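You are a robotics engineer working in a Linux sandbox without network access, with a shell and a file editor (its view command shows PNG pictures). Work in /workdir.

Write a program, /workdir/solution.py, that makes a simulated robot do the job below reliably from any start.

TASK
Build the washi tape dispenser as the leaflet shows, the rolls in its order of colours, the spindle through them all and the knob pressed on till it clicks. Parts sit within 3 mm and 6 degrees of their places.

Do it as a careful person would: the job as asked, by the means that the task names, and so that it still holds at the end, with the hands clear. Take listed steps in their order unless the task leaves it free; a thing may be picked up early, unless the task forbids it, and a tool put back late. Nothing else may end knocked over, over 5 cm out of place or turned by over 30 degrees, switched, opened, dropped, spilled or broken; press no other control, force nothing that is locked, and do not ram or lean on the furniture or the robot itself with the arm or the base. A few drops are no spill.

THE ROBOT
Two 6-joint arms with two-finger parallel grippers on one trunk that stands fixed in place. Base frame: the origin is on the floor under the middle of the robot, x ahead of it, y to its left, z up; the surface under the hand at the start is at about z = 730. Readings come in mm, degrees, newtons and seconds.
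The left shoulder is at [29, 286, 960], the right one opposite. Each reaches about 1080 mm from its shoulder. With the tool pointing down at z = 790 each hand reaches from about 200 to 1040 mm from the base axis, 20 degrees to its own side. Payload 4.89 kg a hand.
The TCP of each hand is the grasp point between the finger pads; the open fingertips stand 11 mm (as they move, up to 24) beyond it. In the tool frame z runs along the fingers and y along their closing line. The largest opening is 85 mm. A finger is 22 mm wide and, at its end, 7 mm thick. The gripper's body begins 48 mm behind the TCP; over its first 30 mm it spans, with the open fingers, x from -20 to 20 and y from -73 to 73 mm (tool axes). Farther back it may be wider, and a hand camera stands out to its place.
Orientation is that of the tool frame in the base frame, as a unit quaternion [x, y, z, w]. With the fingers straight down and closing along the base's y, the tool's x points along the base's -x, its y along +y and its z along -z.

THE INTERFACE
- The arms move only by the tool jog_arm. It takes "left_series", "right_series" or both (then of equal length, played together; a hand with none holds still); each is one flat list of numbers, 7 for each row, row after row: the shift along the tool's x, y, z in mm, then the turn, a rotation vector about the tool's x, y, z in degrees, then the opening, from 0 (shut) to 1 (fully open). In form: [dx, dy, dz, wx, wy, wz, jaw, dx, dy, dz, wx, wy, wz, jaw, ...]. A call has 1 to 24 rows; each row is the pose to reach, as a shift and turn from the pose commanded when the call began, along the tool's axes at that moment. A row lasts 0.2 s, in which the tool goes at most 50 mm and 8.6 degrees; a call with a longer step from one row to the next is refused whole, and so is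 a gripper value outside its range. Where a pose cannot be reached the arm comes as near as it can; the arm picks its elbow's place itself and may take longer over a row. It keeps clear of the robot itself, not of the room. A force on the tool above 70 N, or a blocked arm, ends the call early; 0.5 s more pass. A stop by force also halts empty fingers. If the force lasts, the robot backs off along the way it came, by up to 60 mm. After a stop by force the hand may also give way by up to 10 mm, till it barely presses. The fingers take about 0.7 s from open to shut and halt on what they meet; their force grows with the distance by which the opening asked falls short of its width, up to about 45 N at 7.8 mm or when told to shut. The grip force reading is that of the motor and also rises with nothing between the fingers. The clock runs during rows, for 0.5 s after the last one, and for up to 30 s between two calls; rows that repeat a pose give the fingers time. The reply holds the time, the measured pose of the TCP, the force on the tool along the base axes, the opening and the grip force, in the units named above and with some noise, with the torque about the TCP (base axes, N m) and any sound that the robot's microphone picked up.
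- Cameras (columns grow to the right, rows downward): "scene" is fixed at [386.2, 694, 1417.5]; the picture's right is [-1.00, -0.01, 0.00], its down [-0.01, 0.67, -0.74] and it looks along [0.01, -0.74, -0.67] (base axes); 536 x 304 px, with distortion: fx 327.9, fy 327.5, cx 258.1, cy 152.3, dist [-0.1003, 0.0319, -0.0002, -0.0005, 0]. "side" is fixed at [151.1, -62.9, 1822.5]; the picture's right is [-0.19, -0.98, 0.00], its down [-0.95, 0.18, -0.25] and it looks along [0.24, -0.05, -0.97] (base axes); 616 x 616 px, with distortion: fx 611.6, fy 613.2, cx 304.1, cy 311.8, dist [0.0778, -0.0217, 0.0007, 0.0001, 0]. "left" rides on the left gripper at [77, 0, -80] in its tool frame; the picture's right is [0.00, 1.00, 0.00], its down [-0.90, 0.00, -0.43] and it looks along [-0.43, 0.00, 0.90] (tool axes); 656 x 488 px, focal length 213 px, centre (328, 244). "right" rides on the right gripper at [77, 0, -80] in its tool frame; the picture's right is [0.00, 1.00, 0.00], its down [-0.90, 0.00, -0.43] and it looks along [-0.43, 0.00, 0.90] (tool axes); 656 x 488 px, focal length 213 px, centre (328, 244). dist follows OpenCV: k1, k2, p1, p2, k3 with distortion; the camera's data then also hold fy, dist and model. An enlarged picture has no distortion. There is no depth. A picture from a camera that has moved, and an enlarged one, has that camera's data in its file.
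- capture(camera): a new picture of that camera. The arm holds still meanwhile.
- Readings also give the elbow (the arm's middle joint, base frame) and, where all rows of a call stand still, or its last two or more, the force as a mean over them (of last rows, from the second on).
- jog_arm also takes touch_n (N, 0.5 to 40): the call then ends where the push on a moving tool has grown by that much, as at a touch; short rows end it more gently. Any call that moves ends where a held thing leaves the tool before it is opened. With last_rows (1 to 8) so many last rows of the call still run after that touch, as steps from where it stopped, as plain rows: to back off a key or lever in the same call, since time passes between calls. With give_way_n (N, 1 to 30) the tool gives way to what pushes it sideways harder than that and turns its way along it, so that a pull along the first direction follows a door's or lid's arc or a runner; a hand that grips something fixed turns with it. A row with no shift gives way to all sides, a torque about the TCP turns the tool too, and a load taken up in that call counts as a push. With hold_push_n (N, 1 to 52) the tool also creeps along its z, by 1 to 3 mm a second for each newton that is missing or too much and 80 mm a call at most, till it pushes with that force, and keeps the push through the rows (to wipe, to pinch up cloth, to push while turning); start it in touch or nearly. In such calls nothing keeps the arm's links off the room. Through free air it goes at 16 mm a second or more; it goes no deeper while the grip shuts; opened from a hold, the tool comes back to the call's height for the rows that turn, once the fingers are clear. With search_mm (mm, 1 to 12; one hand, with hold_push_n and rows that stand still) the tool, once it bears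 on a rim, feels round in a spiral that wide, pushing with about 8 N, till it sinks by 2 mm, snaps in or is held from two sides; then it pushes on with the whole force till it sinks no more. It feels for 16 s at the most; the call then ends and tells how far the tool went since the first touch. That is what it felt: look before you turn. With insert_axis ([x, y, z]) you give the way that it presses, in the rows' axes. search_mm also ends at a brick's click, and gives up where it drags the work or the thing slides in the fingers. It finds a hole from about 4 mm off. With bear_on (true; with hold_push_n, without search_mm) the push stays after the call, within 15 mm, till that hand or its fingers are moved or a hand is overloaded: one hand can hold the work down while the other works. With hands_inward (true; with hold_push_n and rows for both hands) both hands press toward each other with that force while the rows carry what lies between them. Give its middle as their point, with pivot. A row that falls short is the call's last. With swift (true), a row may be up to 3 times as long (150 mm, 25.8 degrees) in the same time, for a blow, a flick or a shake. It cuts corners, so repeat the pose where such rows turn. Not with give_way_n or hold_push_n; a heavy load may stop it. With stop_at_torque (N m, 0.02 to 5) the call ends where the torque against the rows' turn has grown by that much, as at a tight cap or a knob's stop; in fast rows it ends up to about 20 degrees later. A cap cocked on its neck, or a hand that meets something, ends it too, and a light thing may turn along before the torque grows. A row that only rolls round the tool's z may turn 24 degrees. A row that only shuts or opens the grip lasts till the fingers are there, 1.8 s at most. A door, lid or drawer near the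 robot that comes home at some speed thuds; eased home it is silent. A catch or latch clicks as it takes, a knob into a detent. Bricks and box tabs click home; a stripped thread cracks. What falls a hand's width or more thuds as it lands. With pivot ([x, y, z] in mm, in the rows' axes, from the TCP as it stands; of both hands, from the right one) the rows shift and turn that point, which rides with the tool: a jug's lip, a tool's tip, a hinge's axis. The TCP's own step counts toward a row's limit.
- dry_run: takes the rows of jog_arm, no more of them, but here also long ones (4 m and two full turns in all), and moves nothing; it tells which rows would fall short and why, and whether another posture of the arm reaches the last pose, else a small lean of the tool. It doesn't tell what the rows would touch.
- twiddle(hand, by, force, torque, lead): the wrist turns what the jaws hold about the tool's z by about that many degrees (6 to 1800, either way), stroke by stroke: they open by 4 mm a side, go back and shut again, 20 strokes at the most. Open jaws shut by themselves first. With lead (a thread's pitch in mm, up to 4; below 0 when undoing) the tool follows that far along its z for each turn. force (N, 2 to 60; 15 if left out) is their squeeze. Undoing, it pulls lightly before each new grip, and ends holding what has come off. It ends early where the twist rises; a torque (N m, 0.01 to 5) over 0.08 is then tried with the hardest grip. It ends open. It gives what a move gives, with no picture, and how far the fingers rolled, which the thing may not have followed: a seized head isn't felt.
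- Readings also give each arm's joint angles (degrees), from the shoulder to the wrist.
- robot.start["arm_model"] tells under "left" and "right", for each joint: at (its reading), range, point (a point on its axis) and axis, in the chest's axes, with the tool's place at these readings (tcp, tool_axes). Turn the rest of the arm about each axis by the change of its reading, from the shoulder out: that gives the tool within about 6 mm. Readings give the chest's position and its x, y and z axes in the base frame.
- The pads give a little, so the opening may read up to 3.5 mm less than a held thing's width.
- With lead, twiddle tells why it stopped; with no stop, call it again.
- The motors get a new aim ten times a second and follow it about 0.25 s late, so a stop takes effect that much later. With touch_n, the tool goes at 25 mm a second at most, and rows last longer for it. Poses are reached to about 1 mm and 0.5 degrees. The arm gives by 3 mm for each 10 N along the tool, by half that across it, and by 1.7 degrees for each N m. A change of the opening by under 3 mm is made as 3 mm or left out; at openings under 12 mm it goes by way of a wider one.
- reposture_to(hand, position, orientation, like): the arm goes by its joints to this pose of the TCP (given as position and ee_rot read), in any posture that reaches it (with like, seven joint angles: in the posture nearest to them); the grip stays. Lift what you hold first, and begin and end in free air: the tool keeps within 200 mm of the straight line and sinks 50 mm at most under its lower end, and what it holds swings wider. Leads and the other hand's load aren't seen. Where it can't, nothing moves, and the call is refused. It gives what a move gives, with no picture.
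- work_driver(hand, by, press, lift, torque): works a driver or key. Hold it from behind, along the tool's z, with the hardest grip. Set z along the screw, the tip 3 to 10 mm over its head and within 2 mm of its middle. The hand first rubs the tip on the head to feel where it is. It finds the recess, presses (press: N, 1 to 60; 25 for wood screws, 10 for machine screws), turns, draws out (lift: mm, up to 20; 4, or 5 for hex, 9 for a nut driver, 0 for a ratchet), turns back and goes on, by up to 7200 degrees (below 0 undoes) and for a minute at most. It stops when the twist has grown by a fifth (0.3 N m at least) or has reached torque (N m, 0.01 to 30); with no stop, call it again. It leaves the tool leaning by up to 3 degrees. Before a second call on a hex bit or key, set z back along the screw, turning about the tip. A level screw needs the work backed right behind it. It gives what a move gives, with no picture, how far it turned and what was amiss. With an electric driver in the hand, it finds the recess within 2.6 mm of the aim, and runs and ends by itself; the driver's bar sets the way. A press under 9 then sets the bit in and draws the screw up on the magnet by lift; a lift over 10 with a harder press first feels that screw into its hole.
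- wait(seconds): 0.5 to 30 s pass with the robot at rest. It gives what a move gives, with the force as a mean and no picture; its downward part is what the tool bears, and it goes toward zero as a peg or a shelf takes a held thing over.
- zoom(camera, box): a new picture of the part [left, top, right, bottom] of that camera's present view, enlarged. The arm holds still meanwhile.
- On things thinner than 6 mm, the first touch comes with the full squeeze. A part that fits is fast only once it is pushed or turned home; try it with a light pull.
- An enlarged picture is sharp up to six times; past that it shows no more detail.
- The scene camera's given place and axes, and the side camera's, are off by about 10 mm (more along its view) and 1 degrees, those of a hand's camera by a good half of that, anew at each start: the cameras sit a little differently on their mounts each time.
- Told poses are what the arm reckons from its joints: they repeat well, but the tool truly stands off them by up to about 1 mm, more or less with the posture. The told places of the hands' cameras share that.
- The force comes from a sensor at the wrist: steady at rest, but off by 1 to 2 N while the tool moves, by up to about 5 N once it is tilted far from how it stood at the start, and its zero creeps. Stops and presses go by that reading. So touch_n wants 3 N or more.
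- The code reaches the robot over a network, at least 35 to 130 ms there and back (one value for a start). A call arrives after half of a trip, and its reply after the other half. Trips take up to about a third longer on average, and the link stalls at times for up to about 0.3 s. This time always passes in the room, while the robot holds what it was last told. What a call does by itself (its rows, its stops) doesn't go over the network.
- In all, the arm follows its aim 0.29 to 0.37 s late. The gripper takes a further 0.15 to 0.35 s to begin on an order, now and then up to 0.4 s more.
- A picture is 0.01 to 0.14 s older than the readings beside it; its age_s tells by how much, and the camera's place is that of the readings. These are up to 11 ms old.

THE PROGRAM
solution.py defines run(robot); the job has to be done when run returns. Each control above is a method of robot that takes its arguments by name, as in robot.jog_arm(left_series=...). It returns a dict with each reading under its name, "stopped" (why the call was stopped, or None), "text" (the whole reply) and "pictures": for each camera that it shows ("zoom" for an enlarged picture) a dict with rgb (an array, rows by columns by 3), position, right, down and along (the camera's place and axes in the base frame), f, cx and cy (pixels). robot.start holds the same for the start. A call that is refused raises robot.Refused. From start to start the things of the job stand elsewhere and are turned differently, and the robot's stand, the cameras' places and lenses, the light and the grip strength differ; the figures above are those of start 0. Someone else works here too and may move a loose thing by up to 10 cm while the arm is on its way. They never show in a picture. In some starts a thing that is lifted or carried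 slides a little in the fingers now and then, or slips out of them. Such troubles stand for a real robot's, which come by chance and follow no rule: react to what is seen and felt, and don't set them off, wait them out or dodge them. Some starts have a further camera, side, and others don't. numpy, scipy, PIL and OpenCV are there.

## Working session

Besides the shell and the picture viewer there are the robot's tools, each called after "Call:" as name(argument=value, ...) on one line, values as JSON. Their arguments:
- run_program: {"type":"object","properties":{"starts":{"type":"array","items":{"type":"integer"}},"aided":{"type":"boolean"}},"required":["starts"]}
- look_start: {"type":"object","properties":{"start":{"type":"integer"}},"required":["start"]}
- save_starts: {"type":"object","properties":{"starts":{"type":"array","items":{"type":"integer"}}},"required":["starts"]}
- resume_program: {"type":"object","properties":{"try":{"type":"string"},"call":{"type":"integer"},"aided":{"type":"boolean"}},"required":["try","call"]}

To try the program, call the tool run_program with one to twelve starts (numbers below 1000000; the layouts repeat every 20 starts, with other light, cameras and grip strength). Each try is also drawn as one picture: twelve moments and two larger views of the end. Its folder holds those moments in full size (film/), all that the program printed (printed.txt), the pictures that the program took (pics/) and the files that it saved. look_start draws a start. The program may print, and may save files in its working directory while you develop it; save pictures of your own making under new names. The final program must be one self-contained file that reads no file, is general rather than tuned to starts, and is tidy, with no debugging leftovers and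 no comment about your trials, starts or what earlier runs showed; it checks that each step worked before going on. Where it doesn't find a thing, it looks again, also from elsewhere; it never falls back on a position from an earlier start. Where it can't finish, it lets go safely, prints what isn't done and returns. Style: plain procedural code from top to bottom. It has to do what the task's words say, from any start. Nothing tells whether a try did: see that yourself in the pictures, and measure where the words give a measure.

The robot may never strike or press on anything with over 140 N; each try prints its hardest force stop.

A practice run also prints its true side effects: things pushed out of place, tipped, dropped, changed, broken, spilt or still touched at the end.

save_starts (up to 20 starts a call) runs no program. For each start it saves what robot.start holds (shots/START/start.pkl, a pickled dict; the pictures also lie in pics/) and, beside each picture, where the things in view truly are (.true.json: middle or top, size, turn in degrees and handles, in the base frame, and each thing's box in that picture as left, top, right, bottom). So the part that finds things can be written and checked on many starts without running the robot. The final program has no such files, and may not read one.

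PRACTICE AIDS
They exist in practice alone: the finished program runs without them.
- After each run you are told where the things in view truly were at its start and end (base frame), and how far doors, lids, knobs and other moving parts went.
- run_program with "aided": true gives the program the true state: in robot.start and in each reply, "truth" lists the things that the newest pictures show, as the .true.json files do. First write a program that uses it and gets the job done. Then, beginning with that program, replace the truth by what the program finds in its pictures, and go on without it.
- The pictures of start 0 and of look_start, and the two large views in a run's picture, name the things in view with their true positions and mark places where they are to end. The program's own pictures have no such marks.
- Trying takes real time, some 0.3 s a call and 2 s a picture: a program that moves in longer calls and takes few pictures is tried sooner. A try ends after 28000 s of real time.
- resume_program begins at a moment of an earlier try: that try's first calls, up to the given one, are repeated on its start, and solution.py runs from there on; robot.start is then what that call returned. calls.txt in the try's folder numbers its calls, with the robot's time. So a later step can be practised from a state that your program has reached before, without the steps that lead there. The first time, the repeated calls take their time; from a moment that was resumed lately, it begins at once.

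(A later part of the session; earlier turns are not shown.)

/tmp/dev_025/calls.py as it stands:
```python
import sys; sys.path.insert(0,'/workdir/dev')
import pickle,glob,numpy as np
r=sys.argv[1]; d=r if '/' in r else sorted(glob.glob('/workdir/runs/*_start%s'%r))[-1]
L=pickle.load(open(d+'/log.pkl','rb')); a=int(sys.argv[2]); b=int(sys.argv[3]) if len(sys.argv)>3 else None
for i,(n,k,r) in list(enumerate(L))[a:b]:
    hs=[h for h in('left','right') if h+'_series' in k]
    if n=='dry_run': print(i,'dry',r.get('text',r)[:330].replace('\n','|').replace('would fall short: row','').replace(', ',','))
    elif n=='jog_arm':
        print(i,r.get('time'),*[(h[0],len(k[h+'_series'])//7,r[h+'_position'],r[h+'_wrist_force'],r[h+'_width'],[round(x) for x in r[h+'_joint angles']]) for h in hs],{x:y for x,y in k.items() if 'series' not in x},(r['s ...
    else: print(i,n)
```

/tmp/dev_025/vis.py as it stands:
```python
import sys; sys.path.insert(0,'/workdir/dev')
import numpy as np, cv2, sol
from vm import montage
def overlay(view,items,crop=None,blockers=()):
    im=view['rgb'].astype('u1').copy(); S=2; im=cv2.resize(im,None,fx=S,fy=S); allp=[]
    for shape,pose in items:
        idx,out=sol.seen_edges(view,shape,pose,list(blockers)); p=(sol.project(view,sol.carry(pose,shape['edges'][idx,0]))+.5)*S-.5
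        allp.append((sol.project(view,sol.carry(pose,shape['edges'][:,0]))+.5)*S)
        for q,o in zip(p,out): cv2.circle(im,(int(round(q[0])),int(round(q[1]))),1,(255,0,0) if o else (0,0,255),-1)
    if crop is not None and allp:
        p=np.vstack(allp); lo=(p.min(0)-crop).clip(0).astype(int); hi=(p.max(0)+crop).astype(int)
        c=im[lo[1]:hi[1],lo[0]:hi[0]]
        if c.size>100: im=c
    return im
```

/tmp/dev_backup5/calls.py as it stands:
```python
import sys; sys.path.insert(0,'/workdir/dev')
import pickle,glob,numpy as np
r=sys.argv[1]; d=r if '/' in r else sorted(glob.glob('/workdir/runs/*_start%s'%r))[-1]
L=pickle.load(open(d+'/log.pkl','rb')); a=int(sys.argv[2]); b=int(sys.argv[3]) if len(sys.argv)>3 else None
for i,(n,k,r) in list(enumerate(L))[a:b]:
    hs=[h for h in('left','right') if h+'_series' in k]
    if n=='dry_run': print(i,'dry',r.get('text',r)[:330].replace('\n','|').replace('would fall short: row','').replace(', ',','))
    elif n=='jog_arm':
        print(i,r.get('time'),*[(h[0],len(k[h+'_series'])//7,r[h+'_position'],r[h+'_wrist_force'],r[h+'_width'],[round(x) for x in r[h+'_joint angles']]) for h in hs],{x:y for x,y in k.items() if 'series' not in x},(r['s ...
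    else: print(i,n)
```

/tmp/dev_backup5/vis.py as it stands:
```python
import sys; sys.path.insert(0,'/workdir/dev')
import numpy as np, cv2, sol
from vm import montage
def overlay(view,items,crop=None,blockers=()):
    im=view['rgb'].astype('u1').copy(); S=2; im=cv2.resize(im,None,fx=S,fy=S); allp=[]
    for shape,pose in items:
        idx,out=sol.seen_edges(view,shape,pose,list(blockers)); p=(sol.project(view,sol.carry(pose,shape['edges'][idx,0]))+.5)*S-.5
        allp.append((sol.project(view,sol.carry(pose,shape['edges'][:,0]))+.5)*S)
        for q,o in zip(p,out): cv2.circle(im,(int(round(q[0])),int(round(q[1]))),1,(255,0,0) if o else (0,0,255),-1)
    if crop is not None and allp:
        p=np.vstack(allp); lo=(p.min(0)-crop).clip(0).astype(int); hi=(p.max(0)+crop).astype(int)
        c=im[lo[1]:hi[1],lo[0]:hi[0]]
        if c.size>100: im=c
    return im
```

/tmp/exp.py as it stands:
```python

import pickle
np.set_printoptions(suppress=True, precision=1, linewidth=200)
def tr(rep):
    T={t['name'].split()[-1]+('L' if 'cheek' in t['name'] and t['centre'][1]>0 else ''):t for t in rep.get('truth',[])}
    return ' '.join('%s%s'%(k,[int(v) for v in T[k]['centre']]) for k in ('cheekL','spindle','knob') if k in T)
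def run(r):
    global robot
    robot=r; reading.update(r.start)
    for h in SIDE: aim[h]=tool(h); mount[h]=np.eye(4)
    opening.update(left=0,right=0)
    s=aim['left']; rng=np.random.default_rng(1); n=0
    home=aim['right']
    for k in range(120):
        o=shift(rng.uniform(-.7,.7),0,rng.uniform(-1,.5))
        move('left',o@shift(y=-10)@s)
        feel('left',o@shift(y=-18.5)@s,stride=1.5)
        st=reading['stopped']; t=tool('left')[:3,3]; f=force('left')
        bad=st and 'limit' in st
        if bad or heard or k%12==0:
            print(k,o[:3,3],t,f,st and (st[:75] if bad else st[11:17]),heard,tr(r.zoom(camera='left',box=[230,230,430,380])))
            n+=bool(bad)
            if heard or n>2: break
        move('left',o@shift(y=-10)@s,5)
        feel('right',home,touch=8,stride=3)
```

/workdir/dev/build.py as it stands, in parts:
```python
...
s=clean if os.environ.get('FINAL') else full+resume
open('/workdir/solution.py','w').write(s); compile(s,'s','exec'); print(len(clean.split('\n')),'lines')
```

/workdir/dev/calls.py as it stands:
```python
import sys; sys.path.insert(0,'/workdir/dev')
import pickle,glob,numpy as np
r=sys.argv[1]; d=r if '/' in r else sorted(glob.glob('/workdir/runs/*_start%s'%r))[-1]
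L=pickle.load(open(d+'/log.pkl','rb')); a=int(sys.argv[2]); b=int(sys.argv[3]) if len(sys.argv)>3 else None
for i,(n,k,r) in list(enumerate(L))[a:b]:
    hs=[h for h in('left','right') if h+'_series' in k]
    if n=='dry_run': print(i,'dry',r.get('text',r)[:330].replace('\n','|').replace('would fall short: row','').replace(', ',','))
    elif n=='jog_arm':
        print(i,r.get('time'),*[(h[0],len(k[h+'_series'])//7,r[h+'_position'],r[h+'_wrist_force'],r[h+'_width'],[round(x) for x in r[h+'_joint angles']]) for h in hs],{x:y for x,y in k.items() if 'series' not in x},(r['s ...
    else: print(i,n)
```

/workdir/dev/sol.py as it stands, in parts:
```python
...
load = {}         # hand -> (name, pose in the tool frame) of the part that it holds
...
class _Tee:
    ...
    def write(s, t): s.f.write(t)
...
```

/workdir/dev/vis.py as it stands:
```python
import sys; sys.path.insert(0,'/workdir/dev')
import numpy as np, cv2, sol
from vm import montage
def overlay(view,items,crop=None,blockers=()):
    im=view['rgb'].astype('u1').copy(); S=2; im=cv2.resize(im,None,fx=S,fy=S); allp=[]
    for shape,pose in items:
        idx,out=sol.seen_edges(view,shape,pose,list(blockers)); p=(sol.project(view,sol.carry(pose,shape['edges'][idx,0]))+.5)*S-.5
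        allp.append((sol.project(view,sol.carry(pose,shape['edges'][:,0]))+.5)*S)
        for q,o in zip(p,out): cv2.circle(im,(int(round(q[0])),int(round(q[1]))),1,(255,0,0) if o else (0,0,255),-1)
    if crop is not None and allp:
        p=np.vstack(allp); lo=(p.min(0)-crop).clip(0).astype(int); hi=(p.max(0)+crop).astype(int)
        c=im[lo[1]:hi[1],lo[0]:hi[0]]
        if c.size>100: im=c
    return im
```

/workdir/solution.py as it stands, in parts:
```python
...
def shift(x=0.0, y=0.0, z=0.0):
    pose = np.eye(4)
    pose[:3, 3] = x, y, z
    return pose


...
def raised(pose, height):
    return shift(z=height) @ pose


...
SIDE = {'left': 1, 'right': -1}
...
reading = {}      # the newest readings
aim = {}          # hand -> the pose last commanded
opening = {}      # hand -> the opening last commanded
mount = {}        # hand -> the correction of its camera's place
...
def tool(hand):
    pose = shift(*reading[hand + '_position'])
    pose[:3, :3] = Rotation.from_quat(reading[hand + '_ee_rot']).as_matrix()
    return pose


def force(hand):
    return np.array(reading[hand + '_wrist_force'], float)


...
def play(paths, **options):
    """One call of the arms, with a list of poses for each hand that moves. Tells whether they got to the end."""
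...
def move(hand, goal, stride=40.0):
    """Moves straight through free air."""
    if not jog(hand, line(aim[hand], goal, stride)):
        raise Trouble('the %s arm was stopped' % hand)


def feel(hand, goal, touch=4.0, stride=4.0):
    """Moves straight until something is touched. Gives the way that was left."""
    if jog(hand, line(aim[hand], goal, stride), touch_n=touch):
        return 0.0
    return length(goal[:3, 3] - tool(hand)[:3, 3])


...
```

```bash
cd /workdir; sed -n 62,82p runs/033_start124/trace.txt | cut -c1-150; cat dev/rp.py; grep -n "print\|note(" dev/p7*.py dev/p8*.py | cut -c1-260; python3 dev/calls.py runs/033_start124 117 190 | grep -v "dry\|zoom" | cut -c1-110 | head -60
```

```text
  base [ 0.  -0.   0.3 -0.  -0.  -0. ] 0.59
  lower pink -1.7999999999999998 [-0.1  0.3  5.8] [-0.1 -1.3  2.1]
294 s: the pink does not go into its place
  confirm pink 0.59 [369.5 121.4 758.5] tilt 90 [ 0.5  0.4 -1.5] t312 v35 c188
  seated? pink [[-97.7, 81.9, 0.0]] 0.1
  hover pink 0.81 [369.3 121.6 759.2] tilt 90 [ 0.3  0.6 -0.8] t318 v36 c191
  seated? pink [[-97.8, 82.1, 0.0]] 0.3
  took pink right 41.2 [-0.1 -0.1  0.4 -0.1 -0.   0.2] tilt 0
  held pink 0.85 [-0.   0.1  0. ] [ 1.3  0.7 15.6] [ 1.9  0.  13.9]
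  base [ 2.1  1.1  0.1 -0.   0.   0.1] 0.67
  lower pink 0 [ 0.1  0.1 -1.5] [-1.   0.7  0.7]
  confirm pink 0.72 [464.5  37.2 777.6] tilt 90 [-0.5 -0.8 -1.4] t356 v38 c211
  seated? pink [[-1.5, -0.6, 0.0]] 0.4
  confirm orange 0.88 [ 483.8 -184.5  745.1] tilt 0 [0.8 0.5 0.1] t363 v39 c216
  hover orange 0.89 [ 483.7 -184.5  745.4] tilt 0 [0.7 0.5 0.4] t366 v40 c219
  took orange right 41.6 [-0.4  0.1  0.3  0.2  0.2  0.1] tilt 0
  held orange 0.87 [ 0.1 -0.1 -0. ] [-1.6 -0.5 17.5] [-0.4  0.  16.8]
  meet [-3.1 -0.1  0.6] [ 0.9  0.3 -0. ]
  held orange 0.84 [ 0.   0.7 -0.1] [ 0.7 -0.4 14.9] [ 1.8  1.4 13.2]
  base [ 0.2  0.4  0.1 -0.  -0.   0.2] 0.71
  lower orange 0 [ 0.3  0.1 -1.3] [-0.1 -1.2  0.8]
import sys; sys.path.insert(0,'/workdir/dev')
import pickle, glob, numpy as np, cv2, sol
from vis import overlay, montage
from sol import *
def rundir(r): return r if '/' in str(r) else sorted(glob.glob('/workdir/runs/*_start%s'%r))[-1]
def views(r): return pickle.load(open(rundir(r)+'/views.pkl','rb'))
def restore(v):
    st=pickle.loads(v['state'])
    for k,x in st.items():
        g=getattr(sol,{'begun':'handled'}.get(k,k)); g.clear(); g.update(dict.fromkeys(x,0) if isinstance(g,dict) and isinstance(x,set) else x)
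    v['rgb']=cv2.imdecode(np.frombuffer(v['png'],'u1'),1)
    return balanced(v)
def state_after(V,i):
    return pickle.loads(V[min(i+1,len(V)-1)]['state'])
if __name__=='__main__':
    V=views(sys.argv[1]); it=[]
    if len(sys.argv)==2: print(' '.join('%d:%s'%(i,v['tag'].split('<')[-1]) for i,v in enumerate(V))); sys.exit()
    for i in map(int,sys.argv[2:]):
        v=restore(V[i]); st=state_after(V,i)
        items=[(shape_of(n),p) for n,p in st['where'].items() if n!='board']+[(shape_of(n),sol.tool(h)@g) for h,(n,g) in st['load'].items() if h in sol.load]
        it.append(('%d %s'%(i,v['tag']),overlay(v,items,blockers=items)))
    n=len(it); montage(it,min(n,2 if n<=4 else 3),1.2 if n<=2 else 1.0 if n<=4 else 0.75)
dev/p7_grip.py:102:    note('hover', name, where[name], match([second], name, where[name]))  # DBG
dev/p7_grip.py:119:    print('  took', name, hand, reading[hand + '_width'], untwist(inverse(tool(hand)) @ grasp).round(1), 'tilt %.0f' % tilt_of(grasp))  # DBG
dev/p7_grip.py:143:    print('  held', name, '%.2f' % best[0], untwist(inverse(tool(hand)) @ aligned(name, best[1], tool(hand) @ grip) @ inverse(placed(grip, np.zeros(3))) @ shift(*-grip[:3, 3]))[3:].round(1), (inverse(tool(hand)) @ best[1])[:3, 3].round(1), g
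dev/p7_grip.py:206:    print('  meet', (seen - held)[:3, 3].round(1), untwist(inverse(seen) @ held)[3:].round(1))  # DBG
dev/p8_build.py:14:    if name in handled: print('  seated?', name, offsets.round(1).tolist(), round(turned, 1))  # DBG
dev/p8_build.py:26:    print('  base', untwist(inverse(where['board']) @ where['base']).round(1), '%.2f' % agreement(view, shape, where['base'], blockers))  # DBG
dev/p8_build.py:58:        print('  lower', name, nudge, (tool(hand) - goal)[:3, 3].round(1), force(hand))  # DBG
dev/p8_build.py:62:            print('  searched', name, (tool(hand) - goal)[:3, 3].round(1), force(hand))  # DBG
dev/p8_build.py:88:    print('  bar width', reading[hand + '_width'])  # DBG
dev/p8_build.py:122:    print('  pushed', round(short, 1), force('right'), force('left'), reading['right_position'], reading['left_position'])  # DBG
dev/p8_build.py:178:        print('  fed', x, z, round(short, 1), force(hand))  # DBG
dev/p8_build.py:202:        print('   press %.1f %.1f' % tuple(pushes.values()), reading['left_position'], reading['right_position'], heard)  # DBG
dev/p8_build.py:210:    print('  hole?', np.percentile(light, [10, 50, 90]).round(2))  # DBG
dev/p8_build.py:231:        print('  knob on', x, z, round(short, 1), (tool(hand) - goal)[:3, 3].round(1), force(hand))  # DBG
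dev/p8_build.py:264:        print('  review', {name: round(float(share), 2) for name, share in shares.items()})  # DBG
dev/p8_build.py:312:        print('%.0f s: %s' % (reading['time'], trouble))
dev/p8_build.py:359:    print('Not done: ' + ', '.join(left_to_do) if left_to_do else 'The dispenser is built.')
dev/p8_build.py:360:    print('end', reading['time'])  # DBG
118 184.9 ('r', 2, [402.3, -343.3, 806.2], [-0.6, 0.2, 0.4], 57.2, [-10, 3, 0, 146, 150, 90, -23]) {} 
119 188.2 ('r', 12, [402.7, -342.9, 761.4], [-0.2, 0.5, 0.6], 57.2, [-10, 13, 0, 148, 162, 90, -23]) {'touch_n
120 190.3 ('r', 1, [402.9, -342.9, 761.6], [-0.4, 0.5, 0.5], 41.6, [-10, 13, 0, 148, 161, 90, -23]) {} 
121 191.7 ('r', 3, [402.6, -343.0, 791.4], [-0.6, 0.2, 0.0], 41.6, [-10, 6, 0, 147, 153, 90, -23]) {} 
123 195.1 ('r', 10, [464.8, -170.6, 831.1], [-0.4, -2.7, -0.9], 41.6, [-14, 21, 0, 138, 137, 33, -26]) {} 
125 197.8 ('r', 1, [463.6, -169.7, 832.1], [-0.6, -3.2, -0.6], 41.6, [-14, 21, 0, 138, 136, 33, -26]) {} 
127 202.2 ('l', 17, [463.7, -125.5, 877.5], [0.7, -1.2, 1.3], 60.4, [33, 28, 0, 107, 152, 66, -53]) {} 
129 205.2 ('l', 10, [460.6, -150.2, 836.0], [0.5, -1.1, 1.5], 60.4, [35, 34, 0, 106, 158, 66, -50]) {'touch_n'
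130 207.6 ('l', 1, [460.9, -150.1, 836.3], [1.3, -1.3, 1.8], 41.6, [35, 34, 0, 106, 158, 66, -50]) {} 
131 209.0 ('r', 1, [462.6, -169.8, 831.9], [-1.0, -3.1, -0.4], 56.0, [-14, 21, 0, 138, 136, 33, -26]) {} 
132 210.4 ('r', 3, [463.8, -217.3, 859.8], [-0.7, -2.4, -0.9], 56.0, [-20, 14, 0, 136, 118, 36, -37]) {} 
134 213.5 ('r', 11, [419.7, -380.9, 930.8], [-0.8, 0.8, -0.4], 56.0, [-15, -14, 0, 134, 121, 90, -16]) {} 
136 215.7 ('l', 6, [464.3, 35.4, 848.7], [0.4, -1.6, -0.1], 41.6, [30, 21, 0, 111, 132, 90, -60]) {} 
138 218.9 ('l', 1, [464.9, 36.7, 849.5], [0.7, -1.4, 0.2], 41.6, [29, 21, 0, 112, 134, 89, -61]) {} 
139 221.9 ('l', 11, [464.8, 37.0, 819.7], [0.6, -0.8, 1.2], 41.6, [29, 24, 0, 113, 138, 89, -61]) {'touch_n': 
140 223.7 ('l', 4, [464.9, 36.1, 808.4], [-0.1, -1.3, 0.5], 41.6, [29, 25, 0, 114, 139, 89, -61]) {'touch_n': 
141 225.3 ('l', 6, [465.0, 36.1, 801.1], [0.2, -0.5, 1.7], 41.6, [29, 26, 0, 114, 140, 89, -61]) {'touch_n': 4
142 227.2 ('l', 5, [464.8, 36.0, 850.2], [0.4, -1.4, 0.6], 41.6, [29, 21, 0, 112, 133, 89, -61]) {} 
144 230.2 ('l', 1, [464.6, 37.1, 850.1], [0.4, -1.3, 0.7], 41.6, [29, 21, 0, 112, 133, 89, -61]) {} 
145 233.2 ('l', 11, [464.5, 37.0, 818.8], [0.2, -0.7, 0.9], 41.6, [29, 24, 0, 113, 138, 89, -61]) {'touch_n': 
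146 234.8 ('l', 4, [465.0, 37.9, 808.8], [-0.6, -0.8, 1.1], 41.6, [29, 25, 0, 114, 139, 89, -61]) {'touch_n': 
147 236.5 ('l', 6, [465.1, 37.5, 801.1], [0.1, -1.0, 0.8], 41.6, [29, 26, 0, 114, 140, 89, -61]) {'touch_n': 4
148 238.3 ('l', 5, [464.4, 37.0, 850.0], [-0.2, -1.1, 0.2], 41.6, [29, 21, 0, 112, 133, 89, -60]) {} 
150 241.3 ('l', 1, [464.6, 36.2, 849.5], [0.0, -1.1, 0.2], 41.6, [29, 21, 0, 112, 134, 89, -61]) {} 
151 244.3 ('l', 11, [464.9, 36.6, 819.0], [-0.4, -1.2, 0.8], 41.6, [29, 24, 0, 114, 139, 89, -61]) {'touch_n':
152 246.0 ('l', 4, [465.0, 36.6, 809.0], [0.1, -0.5, 1.0], 41.6, [29, 25, 0, 114, 140, 89, -61]) {'touch_n': 4
153 247.7 ('l', 7, [465.0, 36.6, 800.9], [-0.2, -1.0, 1.2], 41.6, [29, 26, 0, 114, 141, 89, -61]) {'touch_n': 
154 249.6 ('l', 5, [464.7, 36.7, 850.0], [0.3, -0.3, -0.3], 41.6, [29, 21, 0, 112, 134, 89, -61]) {} 
156 252.7 ('l', 1, [464.1, 38.3, 849.8], [0.3, -1.3, -0.4], 41.6, [29, 20, 0, 113, 134, 89, -61]) {} 
157 255.7 ('l', 11, [464.5, 38.0, 819.5], [-0.4, -1.0, 1.4], 41.6, [29, 24, 0, 114, 138, 89, -61]) {'touch_n':
158 257.3 ('l', 4, [464.5, 38.0, 809.2], [0.1, -0.3, 0.5], 41.6, [29, 25, 0, 114, 140, 89, -61]) {'touch_n': 4
159 259.1 ('l', 7, [464.6, 38.1, 801.2], [0.2, -1.0, 1.4], 41.6, [29, 26, 0, 115, 141, 89, -61]) {'touch_n': 4
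160 260.9 ('l', 5, [464.9, 38.6, 850.2], [0.2, -0.6, 0.3], 41.6, [29, 20, 0, 112, 134, 89, -61]) {} 
162 264.0 ('l', 1, [465.6, 35.5, 850.2], [0.0, -1.1, 0.5], 41.6, [29, 21, 0, 112, 133, 89, -61]) {} 
163 267.0 ('l', 11, [464.5, 35.3, 818.6], [0.2, -1.2, 0.6], 41.6, [29, 24, 0, 114, 138, 89, -61]) {'touch_n': 
164 268.6 ('l', 4, [464.7, 35.5, 809.1], [0.1, -2.0, 0.9], 41.6, [29, 25, 0, 114, 139, 89, -61]) {'touch_n': 4
165 270.3 ('l', 7, [464.4, 36.1, 800.9], [1.1, -0.8, 1.9], 41.6, [29, 26, 0, 114, 141, 89, -61]) {'touch_n': 4
166 272.1 ('l', 5, [464.2, 36.4, 850.2], [-0.1, -0.3, 0.3], 41.6, [29, 21, 0, 112, 134, 89, -61]) {} 
168 275.2 ('l', 1, [464.9, 38.6, 850.1], [0.2, -0.4, 0.7], 41.6, [29, 20, 0, 113, 134, 88, -61]) {} 
169 278.3 ('l', 11, [465.2, 38.5, 819.0], [0.3, -1.0, 0.5], 41.6, [29, 24, 0, 114, 139, 88, -61]) {'touch_n': 
170 279.9 ('l', 4, [464.1, 39.2, 808.5], [0.0, -0.7, 0.6], 41.6, [29, 25, 0, 115, 140, 88, -61]) {'touch_n': 4
171 281.5 ('l', 6, [465.2, 38.5, 800.6], [0.1, -1.0, 1.0], 41.6, [29, 26, 0, 115, 141, 88, -61]) {'touch_n': 4
172 283.3 ('l', 5, [464.7, 38.7, 850.3], [-0.1, -1.2, 0.1], 41.6, [29, 20, 0, 112, 134, 89, -61]) {} 
174 286.3 ('l', 1, [465.7, 35.1, 850.1], [0.2, -0.8, 0.6], 41.6, [28, 20, 0, 113, 134, 87, -61]) {} 
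175 289.3 ('l', 11, [465.0, 35.7, 818.2], [0.2, -1.0, 0.9], 41.6, [28, 24, 0, 114, 139, 87, -62]) {'touch_n': 
176 290.9 ('l', 4, [465.0, 35.9, 808.5], [0.5, -0.7, 0.6], 41.6, [28, 25, 0, 115, 141, 88, -62]) {'touch_n': 4
177 292.6 ('l', 6, [464.7, 35.8, 800.4], [-0.1, -1.3, 2.1], 41.6, [28, 26, 0, 115, 142, 88, -62]) {'touch_n': 
178 294.4 ('l', 5, [464.7, 35.0, 849.7], [0.2, -0.7, 0.0], 41.6, [29, 20, 0, 113, 135, 88, -62]) {} 
180 297.1 ('l', 6, [364.6, 120.9, 810.2], [0.0, -0.9, 0.8], 41.6, [25, 11, 0, 136, 148, 87, -66]) {} 
181 300.6 ('l', 14, [365.4, 120.0, 773.1], [0.4, -0.6, 1.2], 41.6, [25, 17, 0, 137, 156, 87, -65]) {'touch_n':
182 301.9 ('l', 1, [365.3, 120.1, 773.1], [0.2, -1.0, 0.9], 51.7, [25, 17, 0, 137, 156, 87, -65]) {} 
183 303.7 ('l', 5, [364.3, 122.1, 818.3], [0.1, -0.7, 0.5], 51.7, [24, 10, 0, 136, 146, 87, -65]) {} 
185 307.9 ('l', 16, [420.5, 409.3, 930.1], [0.0, -0.9, 0.8], 51.7, [-20, -14, 0, 134, 120, 90, -20]) {} 
187 312.3 ('r', 17, [397.0, 151.7, 876.6], [-0.5, 0.2, 0.7], 56.0, [48, 31, 0, 91, 121, 90, 3]) {} 
```

```bash
cd /workdir; python3 dev/rp.py runs/033_start124 26 27 28 29 30 34 35 36 37 | tail -3
```

```text
(no output)
```

View /tmp/a.png

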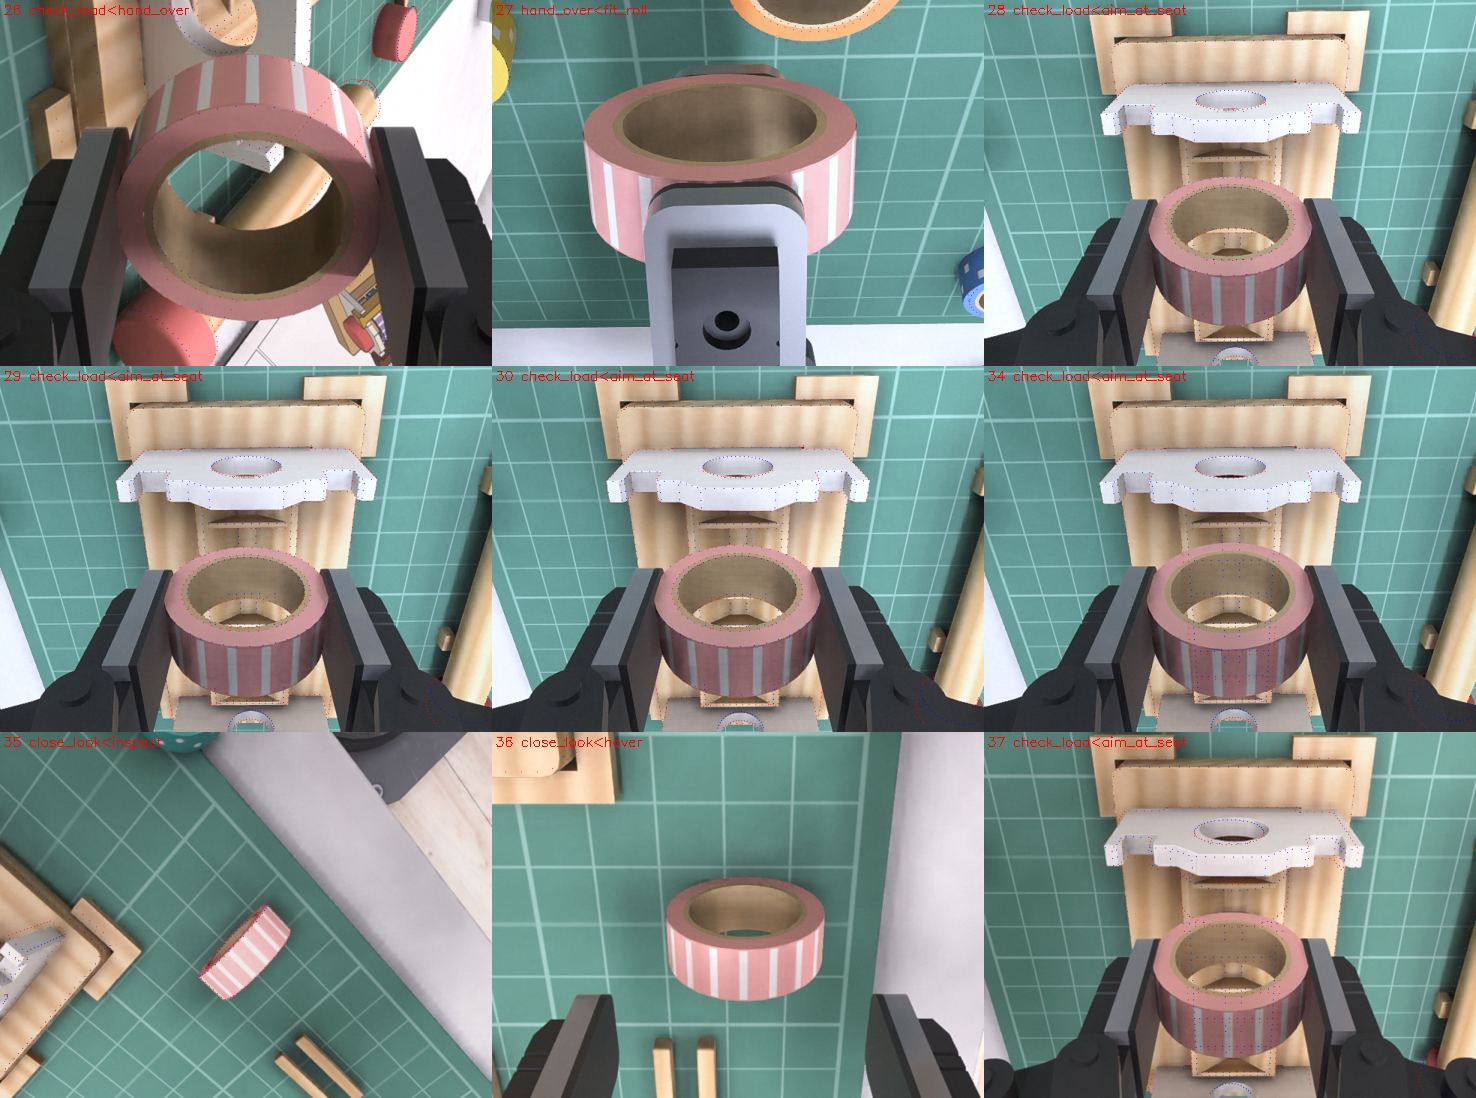

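```bash
cd /workdir; python3 - <<'E'
import pickle,glob,numpy as np
L=pickle.load(open('runs/033_start124/log.pkl','rb'))
last=None
for i,(n,kw,rep) in enumerate(L[:235]):
    if n=='jog_arm': last=rep
    if n=='zoom' and i>120:
        for t in rep['truth']:
            if 'pink' in t['name'] or (i>215 and 'orange w' in t['name']): print(i,last['left_position'],last['left_ee_rot'],{k:v for k,v in t.items() if k not in('box','boxes')})
E
grep -h "^  lower \(pink\|orange\|yellow\|green\|teal\|blue\|purple\)" runs/02[5-9]*/trace.txt runs/03*/trace.txt | awk '{print $3}' | sort | uniq -c; grep -H -B3 "^  lower \(pink\|orange\|yellow\|green\|teal\|blue\|purple\) 0.6" runs/02[056]*/trace.txt runs/03[13]*/trace.txt | grep lower | cut -c1-130 | head -50
```

```text
124 [421.2, 409.2, 930.8] [0.003, 1.0, 0.0, 0.001] {'name': 'pink washi roll', 'centre': [464.0, -157.0, 823.0], 'size': [43.0, 43.0, 15.0], 'yaw': 48.0, 'tilt': 60, 'foot_top_z': [794.0, 851.0]}
128 [463.7, -125.5, 877.5] [0.684, 0.683, -0.182, 0.182] {'name': 'pink washi roll', 'centre': [462.0, -156.0, 824.0], 'size': [43.0, 43.0, 15.0], 'yaw': 48.0, 'tilt': 60, 'foot_top_z': [795.0, 852.0]}
137 [464.3, 35.4, 848.7] [0.708, 0.707, 0.001, -0.001] {'name': 'pink washi roll', 'centre': [465.0, 37.0, 834.0], 'size': [43.0, 43.0, 15.0], 'yaw': -2.0, 'tilt': 91, 'foot_top_z': [806.0, 863.0]}
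143 [464.8, 36.0, 850.2] [0.708, 0.706, -0.007, 0.004] {'name': 'pink washi roll', 'centre': [465.0, 37.0, 836.0], 'size': [43.0, 43.0, 15.0], 'yaw': 1.0, 'tilt': 90, 'foot_top_z': [808.0, 865.0]}
149 [464.4, 37.0, 850.0] [0.705, 0.709, -0.006, 0.006] {'name': 'pink washi roll', 'centre': [465.0, 38.0, 836.0], 'size': [43.0, 43.0, 15.0], 'yaw': 0.0, 'tilt': 90, 'foot_top_z': [807.0, 864.0]}
155 [464.7, 36.7, 850.0] [0.708, 0.706, -0.009, 0.011] {'name': 'pink washi roll', 'centre': [465.0, 38.0, 836.0], 'size': [43.0, 43.0, 15.0], 'yaw': 1.0, 'tilt': 89, 'foot_top_z': [807.0, 865.0]}
161 [464.9, 38.6, 850.2] [0.707, 0.708, -0.009, 0.008] {'name': 'pink washi roll', 'centre': [465.0, 40.0, 836.0], 'size': [43.0, 43.0, 15.0], 'yaw': 0.0, 'tilt': 90, 'foot_top_z': [808.0, 865.0]}
167 [464.2, 36.4, 850.2] [0.706, 0.708, -0.009, 0.008] {'name': 'pink washi roll', 'centre': [465.0, 38.0, 836.0], 'size': [43.0, 43.0, 15.0], 'yaw': 1.0, 'tilt': 90, 'foot_top_z': [808.0, 865.0]}
173 [464.7, 38.7, 850.3] [0.706, 0.708, -0.009, 0.009] {'name': 'pink washi roll', 'centre': [465.0, 40.0, 837.0], 'size': [43.0, 43.0, 15.0], 'yaw': -2.0, 'tilt': 91, 'foot_top_z': [808.0, 865.0]}
188 [420.5, 408.9, 930.1] [0.0, 1.0, -0.002, -0.003] {'name': 'pink washi roll', 'centre': [369.0, 121.0, 760.0], 'size': [43.0, 43.0, 15.0], 'yaw': 0.0, 'tilt': 90, 'foot_top_z': [730.0, 789.0]}
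191 [420.5, 409.0, 930.1] [0.0, 1.0, -0.002, -0.003] {'name': 'pink washi roll', 'centre': [369.0, 121.0, 760.0], 'size': [43.0, 43.0, 15.0], 'yaw': 0.0, 'tilt': 90, 'foot_top_z': [730.0, 789.0]}
200 [420.5, 408.9, 930.1] [0.0, 1.0, -0.002, -0.003] {'name': 'pink washi roll', 'centre': [464.0, 37.0, 834.0], 'size': [43.0, 43.0, 15.0], 'yaw': 180.0, 'tilt': 90, 'foot_top_z': [804.0, 864.0]}
211 [498.2, 4.1, 898.0] [0.383, 0.924, 0.0, -0.001] {'name': 'pink washi roll', 'centre': [465.0, 38.0, 779.0], 'size': [43.0, 43.0, 15.0], 'yaw': -180.0, 'tilt': 90, 'foot_top_z': [749.0, 809.0]}
216 [421.4, 409.2, 929.0] [0.002, 1.0, -0.001, 0.0] {'name': 'pink washi roll', 'centre': [465.0, 38.0, 779.0], 'size': [43.0, 43.0, 15.0], 'yaw': -180.0, 'tilt': 90, 'foot_top_z': [749.0, 809.0]}
216 [421.4, 409.2, 929.0] [0.002, 1.0, -0.001, 0.0] {'name': 'orange washi roll', 'centre': [483.0, -185.0, 745.0], 'size': [43.0, 43.0, 15.0], 'yaw': 97.0, 'tilt': 0, 'foot_top_z': [738.0, 753.0]}
219 [421.0, 409.5, 929.1] [0.001, 1.0, -0.001, 0.0] {'name': 'pink washi roll', 'centre': [465.0, 38.0, 779.0], 'size': [43.0, 43.0, 15.0], 'yaw': -180.0, 'tilt': 90, 'foot_top_z': [749.0, 809.0]}
219 [421.0, 409.5, 929.1] [0.001, 1.0, -0.001, 0.0] {'name': 'orange washi roll', 'centre': [483.0, -185.0, 745.0], 'size': [43.0, 43.0, 15.0], 'yaw': 97.0, 'tilt': 0, 'foot_top_z': [738.0, 753.0]}
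227 [421.0, 409.4, 929.2] [0.001, 1.0, -0.001, 0.0] {'name': 'pink washi roll', 'centre': [465.0, 38.0, 779.0], 'size': [43.0, 43.0, 15.0], 'yaw': -180.0, 'tilt': 90, 'foot_top_z': [749.0, 809.0]}
227 [421.0, 409.4, 929.2] [0.001, 1.0, -0.001, 0.0] {'name': 'orange washi roll', 'centre': [463.0, -156.0, 823.0], 'size': [43.0, 43.0, 15.0], 'yaw': 42.0, 'tilt': 59, 'foot_top_z': [794.0, 852.0]}
231 [464.9, -125.9, 879.7] [0.682, 0.683, -0.185, 0.183] {'name': 'pink washi roll', 'centre': [465.0, 38.0, 779.0], 'size': [43.0, 43.0, 15.0], 'yaw': -180.0, 'tilt': 90, 'foot_top_z': [749.0, 809.0]}
231 [464.9, -125.9, 879.7] [0.682, 0.683, -0.185, 0.183] {'name': 'orange washi roll', 'centre': [461.0, -156.0, 823.0], 'size': [43.0, 43.0, 15.0], 'yaw': 41.0, 'tilt': 60, 'foot_top_z': [794.0, 852.0]}
     49 -0.6
     40 -1.2
     39 -1.7999999999999998
    421 0
     64 0.6
     40 1.2
     39 1.7999999999999998
runs/020_start29/trace.txt-  lower green 0 [0.2 0.3 5.4] [1.1 0.3 0.2]
runs/020_start29/trace.txt:  lower green 0.6 [-0.3 -0.2  5.2] [0.5 0.2 0.5]
runs/020_start29/trace.txt-  lower purple 0 [-0.6  0.2  5.8] [ 1.2 -0.5  1.7]
runs/020_start29/trace.txt:  lower purple 0.6 [ 0.2 -0.6  5.7] [ 0.5 -0.3  1.1]
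runs/020_start30/trace.txt-  lower yellow 0 [0.  0.2 6.5] [ 0.3 -0.3  0.3]
runs/020_start30/trace.txt:  lower yellow 0.6 [ 0.2 -0.5  6.5] [ 0.2 -0.6  0.6]
runs/020_start30/trace.txt-  lower purple 0 [-0.4  0.1  6.3] [ 0.4 -0.5  0.7]
runs/020_start30/trace.txt:  lower purple 0.6 [-0.1 -0.1  6.3] [ 0.3 -0.4  0.5]
runs/020_start31/trace.txt-  lower orange 0 [-0.3 -0.1  5.8] [-0.1 -0.5  0.6]
runs/020_start31/trace.txt:  lower orange 0.6 [-0.1 -0.5  4.8] [-0.4 -0.2  0.5]
runs/020_start31/trace.txt-  lower green 0 [-0.3  0.   5.9] [-0.2 -0.5 -0.4]
runs/020_start31/trace.txt:  lower green 0.6 [ 0.5 -0.3  5.7] [-0.6 -0.5 -0.3]
runs/020_start31/trace.txt-  lower blue 0 [0.2 0.  5.7] [-0.7 -0.5  0. ]
runs/020_start31/trace.txt:  lower blue 0.6 [ 0.  -0.1  5.3] [-0.1 -0.5  0.3]
runs/020_start32/trace.txt-  lower teal 0 [-0.3 -0.2  5.7] [-0.2  0.5  0.7]
runs/020_start32/trace.txt:  lower teal 0.6 [-0.2 -0.3  5.2] [-1.1  0.   1.4]
runs/020_start32/trace.txt-  lower purple 0 [ 0.1 -0.1  5.8] [-0.6 -0.2  1.4]
runs/020_start32/trace.txt:  lower purple 0.6 [ 0.2 -0.   5.5] [-0.7  0.1  0.8]
runs/020_start34/trace.txt-  lower teal 0 [ 0.2 -0.   6. ] [-0.4 -1.   1.2]
runs/020_start34/trace.txt:  lower teal 0.6 [ 0.1 -0.1  6. ] [-0.3  0.1  1.3]
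runs/020_start34/trace.txt-  lower purple 0 [-0.1  0.2  5.6] [-0.8 -0.1  1.2]
runs/020_start34/trace.txt:  lower purple 0.6 [ 0.2 -0.1  5.8] [-1.3  0.1  0.8]
runs/020_start35/trace.txt-  lower pink 0 [ 0.5 -0.6  6.3] [-0.1  0.8  0.6]
runs/020_start35/trace.txt:  lower pink 0.6 [ 0.2 -0.4 -1.8] [ 0.4  0.3 -0.7]
runs/020_start35/trace.txt-  lower green 0 [0.1 0.5 6.4] [ 0.5  0.4 -1.1]
runs/020_start35/trace.txt:  lower green 0.6 [ 0.1 -0.5  6.2] [ 0.1 -0.4  0.2]
runs/020_start35/trace.txt-  lower purple 0 [-0.4  0.4  6. ] [ 0.1  0.1 -1. ]
runs/020_start35/trace.txt:  lower purple 0.6 [-0.  -0.4  5.9] [-0.1  0.3  0. ]
runs/020_start37/trace.txt-  lower green 0 [-0.3  0.2  5.8] [0.3 0.2 0.4]
runs/020_start37/trace.txt:  lower green 0.6 [-0.3  0.   5.4] [0.  0.2 0.2]
runs/020_start37/trace.txt-  lower teal 0 [ 0.4 -0.4  5.8] [-0.2 -0.4  0. ]
runs/020_start37/trace.txt:  lower teal 0.6 [ 0.2 -0.   6.1] [-0.2 -0.2 -0.2]
runs/020_start37/trace.txt-  lower purple 0 [-0.4  0.1  5.7] [1.  0.  0.1]
runs/020_start37/trace.txt:  lower purple 0.6 [ 0.2 -0.3  5.9] [-0.1  0.2  0.7]
runs/020_start39/trace.txt-  lower green 0 [0.6 0.4 6. ] [0.3 0.3 0.4]
runs/020_start39/trace.txt:  lower green 0.6 [0.4 0.2 5.7] [-0.3 -0.2  0.4]
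runs/020_start39/trace.txt-  lower purple 0 [-0.1  0.3  6.1] [0.5 0.5 0.5]
runs/020_start39/trace.txt:  lower purple 0.6 [ 0.2 -0.   5.6] [0.4 0.5 0.2]
runs/025_start42/trace.txt-  lower orange 0 [0.  0.5 5.8] [-0.5  0.1  0.6]
runs/025_start42/trace.txt:  lower orange 0.6 [-0.2 -0.5  5.2] [0.1 0.2 1.3]
runs/025_start42/trace.txt-  lower yellow 0 [-0.   0.5  5.7] [-0.3  0.   0.8]
runs/025_start42/trace.txt:  lower yellow 0.6 [ 0.1 -0.   5. ] [-0.5  1.1  1.4]
runs/025_start44/trace.txt-  lower pink 0 [ 0.2 -0.7  5.6] [-0.2 -0.2  0. ]
runs/025_start44/trace.txt:  lower pink 0.6 [-0.4  0.6  5.2] [-0.2  0.  -0.4]
runs/025_start46/trace.txt-  lower yellow 0 [-0.3 -0.3  6.8] [0.6 0.4 0.5]
runs/025_start46/trace.txt:  lower yellow 0.6 [-0.3 -0.2  5.9] [0.6 0.1 0.2]
runs/025_start53/trace.txt-  lower purple 0 [-0.1 -0.   5.7] [ 1.  -0.6  0. ]
runs/025_start53/trace.txt:  lower purple 0.6 [-0.6 -0.   5.4] [0.7 0.3 0.5]
runs/026_start60/trace.txt-  lower pink 0 [-0.1 -0.2  6.7] [0.5 0.4 0.5]
runs/026_start60/trace.txt:  lower pink 0.6 [-0.2 -0.3 -2.4] [0.2 0.  1. ]
```

```bash
cd /workdir; for d in 020_start29 021_start4 025_start40 026_start60 027_start12 029_start8 031_start8 033_start84; do echo $d $(grep -o "aside=[-0-9.]*" runs/$d/solution.py | tr '\n' ' '); done; python3 - <<'E'
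import glob,re,numpy as np
R=('pink','orange','yellow','green','teal','blue','purple')
rows=[]
for f in sorted(glob.glob('runs/02[05679]*/trace.txt')+glob.glob('runs/03[13]*/trace.txt')):
    src=open(f.replace('trace.txt','solution.py')).read()
    m=re.findall(r'aside=([-0-9.]+)',src); aside=min(map(float,m)) if m else 0
    held=None; hand='left'
    for l in open(f):
        w=l.split()
        if len(w)<2 or w[1] not in R: continue
        v=[np.array(x.split(),float) for x in re.findall(r'\[([^\[\]]*)\]',l) if ',' not in x]
        if w[0]=='held': held=v
        if w[0]=='lower':
            n=float(w[2]); rows.append((aside+n+v[0][1],v[0][2],held[1][0],held[1][2],R.index(w[1]),n,int(f[5:8]),int(re.search(r'start(\d+)',f)[1])))
A=np.array(rows); A=A[A[:,1]<8]
ok=A[:,1]<2.5
print(len(A),ok.mean(), 'first tries',ok[A[:,5]==0].mean(),'seated z',np.percentile(A[ok,1],[5,50,95]))
for lo in np.arange(-3,2.5,0.3):
    m=(A[:,0]>=lo)&(A[:,0]<lo+.3); m0=m&(A[:,5]==0)
    if m.any(): print('%.1f'%(lo+.15),m.sum(),'%.2f'%ok[m].mean(),' first',m0.sum(),'%.2f'%ok[m0].mean() if m0.any() else '')
import collections
print(collections.Counter((int(a[6]),int(a[7])) for a in A[~ok]).most_common(12))
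for c in range(7):
    m=(A[:,4]==c)&(A[:,5]==0); print(R[c],m.sum(),'%.2f'%ok[m].mean(),'seated z %.1f'%np.median(A[m&ok,1]))
E
```

```text
020_start29
021_start4 aside=0.0 aside=-0.45
025_start40 aside=0.0 aside=-0.45
026_start60 aside=0.0 aside=-0.45
027_start12 aside=0.0 aside=-0.45
029_start8 aside=0.0 aside=-0.45
031_start8 aside=0.0 aside=-0.45
033_start84 aside=0.0 aside=-0.45
490 0.8346938775510204 first tries 0.8953771289537713 seated z [-2.3 -1.7 -1.2]
-2.0 1 0.00  first 0 
-1.7 1 1.00  first 0 
-1.4 7 0.71  first 2 0.50
-1.1 42 0.90  first 35 0.91
-0.8 124 0.90  first 108 0.91
-0.5 157 0.96  first 154 0.96
-0.2 82 0.89  first 72 0.92
0.1 51 0.55  first 33 0.64
0.4 17 0.12  first 7 0.29
0.7 6 0.00  first 0 
1.0 2 0.00  first 0 
[((20, 31), 8), ((33, 124), 7), ((20, 37), 6), ((20, 35), 5), ((20, 29), 4), ((20, 30), 4), ((20, 32), 4), ((20, 34), 4), ((20, 39), 4), ((25, 42), 4), ((27, 1), 4), ((31, 6), 3)]
pink 60 0.80 seated z -1.7
orange 59 0.90 seated z -1.7
yellow 59 0.95 seated z -1.6
green 58 0.90 seated z -1.6
teal 59 0.90 seated z -1.7
blue 58 0.97 seated z -1.8
purple 58 0.86 seated z -1.8
```

```bash
cd /workdir
python3 - <<'E'
s=open('/tmp/exp.py').read()
a=s.index("def tr(rep)")
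s=s[:a]+'''def tr(rep):
    return ' '.join('%s%s/%s'%(t['name'][:6],[int(v) for v in t['centre']],t.get('tilt')) for t in rep.get('truth',[]) if 'cheek' in t['name'] or 'purple w' in t['name'])
def run(r):
    global robot
    robot=r; reading.update(r.start)
    for h in SIDE: aim[h]=tool(h); mount[h]=np.eye(4)
    opening.update(left=37.5,right=56)
    s=aim['left']
    for d in (0,2,4,6,8,10,13,16,20):
        play({'left':[shift(z=-d)@s]*3})
        print(d,tool('left')[:3,3],force('left'),reading['stopped'],tr(r.zoom(camera='left',box=[230,190,430,340])))
    for k in range(12):
        y=-0.4*k
        move('left',shift(0,y,4)@s)
        feel('left',shift(0,y,-14)@s,stride=3)
        print('%.1f'%y,tool('left')[:3,3],reading['stopped'] and reading['stopped'][11:60],tr(r.zoom(camera='left',box=[230,190,430,340])))
        move('left',raised(aim['left'],18),10)
'''
open('/tmp/exp2.py','w').write(s)
E
cat dev/final_032.py /tmp/exp2.py > solution.py
```

```text
(no output)
```

Call:
resume_program(try="033_start84", call=353, aided=true)

```text
start 84: the program ran to its end; ended at 614 s after 66 calls; force stops 0; side effects: wd purple is still touched; picture: runs/042_start84/film.png
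truly, at the start (base frame, mm): white cheek middle [470.0, 200.0, 766.0], turned 0.0 degrees; white cheek middle [390.0, 200.0, 766.0], turned 0.0 degrees; pink washi roll middle [351.0, -391.0, 745.0], turned 80.0 degrees; orange washi roll middle [483.0, -185.0, 745.0], turned 97.0 degrees; yellow washi roll middle [382.0, -214.0, 745.0], turned 41.0 degrees; green washi roll middle [611.0, -186.0, 745.0], turned -13.0 degrees; teal washi roll middle [315.0, 32.0, 743.0], turned -17.0 degrees; blue washi roll middle [574.0, -360.0, 745.0], turned -158.0 degrees; purple washi roll middle [314.0, -317.0, 743.0], turned -40.0 degrees; wooden spindle middle [595.0, -16.0, 756.0], turned -49.0 degrees; gold front bar middle [524.0, 219.0, 744.0], turned 95.0 degrees; wooden back rail middle [577.0, 347.0, 746.0], turned 93.0 degrees; red end knob middle [595.0, 149.0, 746.0], turned 174.0 degrees; shut purple tin middle [600.0, 480.0, 740.0], turned -78.0 degrees; shut green tin middle [707.0, 475.0, 740.0], turned -85.0 degrees; dispenser base middle [465.0, -20.0, 752.0], turned -90.0 degrees
truly, at the end (base frame, mm): white cheek middle [464.0, 56.0, 774.0], turned 90.0 degrees; white cheek middle [465.0, -97.0, 774.0], turned 90.0 degrees; pink washi roll middle [465.0, 38.0, 779.0], turned -180.0 degrees; orange washi roll middle [465.0, 19.0, 779.0], turned 0.0 degrees; yellow washi roll middle [465.0, 0.0, 779.0], turned 0.0 degrees; green washi roll middle [465.0, -19.0, 779.0], turned 0.0 degrees; teal washi roll middle [465.0, -39.0, 779.0], turned 0.0 degrees; blue washi roll middle [465.0, -58.0, 779.0], turned -180.0 degrees; purple washi roll middle [464.0, -82.0, 823.0], turned 0.0 degrees; wooden spindle middle [595.0, -16.0, 756.0], turned -49.0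 degrees; gold front bar middle [524.0, 219.0, 744.0], turned 95.0 degrees; wooden back rail middle [577.0, 347.0, 746.0], turned 93.0 degrees; red end knob middle [595.0, 149.0, 746.0], turned 174.0 degrees; dispenser base middle [465.0, -20.0, 752.0], turned -90.0 degrees; green project board middle [485.0, -20.0, 738.0], turned -90.0 degrees; red ribbon reel middle [600.0, -520.0, 739.0], turned -90.0 degrees
0 [464.9 -78.2 818.3] [-0.2  0.1 -1. ] None white [464, 57, 774]/0 white [464, -96, 774]/0 purple[465, -78, 805]/90
2 [464.8 -78.  816.1] [-0.3 -0.3 -0.8] None white [464, 57, 774]/0 white [464, -96, 774]/0 purple[465, -78, 802]/90
4 [464.9 -78.1 814.3] [-0.3  0.2 -0.5] None white [464, 57, 774]/0 white [464, -96, 774]/0 purple[465, -78, 801]/90
6 [464.8 -78.1 812.5] [-0.1  0.6 -0.5] None white [464, 57, 774]/0 white [464, -96, 774]/0 purple[465, -78, 799]/90
8 [464.7 -78.  810.4] [ 0.1  0.7 -0.9] None white [464, 57, 774]/0 white [464, -96, 774]/0 purple[465, -78, 797]/90
10 [464.7 -78.3 808.3] [-0.3 -0.1 -0.7] None white [464, 57, 774]/0 white [464, -96, 774]/0 purple[465, -78, 795]/90
13 [464.8 -78.2 805.2] [-0.4  0.2 -0.4] None white [464, 57, 774]/0 white [464, -96, 774]/0 purple[465, -78, 792]/90
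16 [464.9 -78.2 802.5] [-0.4 -0.2 -0.6] None white [464, 57, 774]/0 white [464, -96, 774]/0 purple[465, -78, 789]/90
20 [464.7 -78.3 798.4] [-0.4  0.  -0.7] None white [464, 57, 774]/0 white [464, -96, 774]/0 purple[465, -78, 785]/90
-0.0 [464.9 -77.9 804.4] None white [464, 57, 774]/0 white [464, -96, 774]/0 purple[465, -77, 791]/90
-0.4 [465.1 -78.5 804.4] None white [464, 57, 774]/0 white [464, -96, 774]/0 purple[465, -78, 791]/90
-0.8 [464.8 -79.2 803.9] None white [464, 57, 774]/0 white [464, -96, 774]/0 purple[464, -79, 790]/90
-1.2 [464.3 -79.2 803.9] None white [464, 57, 774]/0 white [464, -96, 774]/0 purple[464, -79, 790]/90
-1.6 [464.8 -79.9 804.4] None white [464, 57, 774]/0 white [464, -96, 774]/0 purple[465, -80, 791]/90
-2.0 [464.9 -79.9 803.6] None white [464, 57, 774]/0 white [464, -96, 774]/0 purple[465, -80, 790]/90
-2.4 [464.6 -81.1 804.3] None white [464, 57, 774]/0 white [464, -96, 775]/0 purple[465, -81, 791]/90
-2.8 [465.1 -81.2 804. ] None white [464, 57, 774]/0 white [465, -96, 774]/0 purple[465, -81, 791]/90
-3.2 [464.7 -81.2 804.5] None white [464, 57, 774]/0 white [465, -97, 774]/0 purple[465, -81, 791]/90
-3.6 [465.2 -81.9 818.5] row 4 (left hand): the force on the tool changed  white [464, 57, 774]/0 white [465, -97, 774]/0 purple[465, -82, 805]/90
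-4.0 [465.4 -81.9 818.5] row 4 (left hand): the force on the tool changed  white [464, 57, 774]/0 white [465, -97, 774]/0 purple[465, -82, 805]/90
-4.4 [464.7 -83.  818.7] row 4 (left hand): the force on the tool changed  white [464, 56, 774]/0 white [465, -97, 774]/0 purple[465, -82, 805]/90
```

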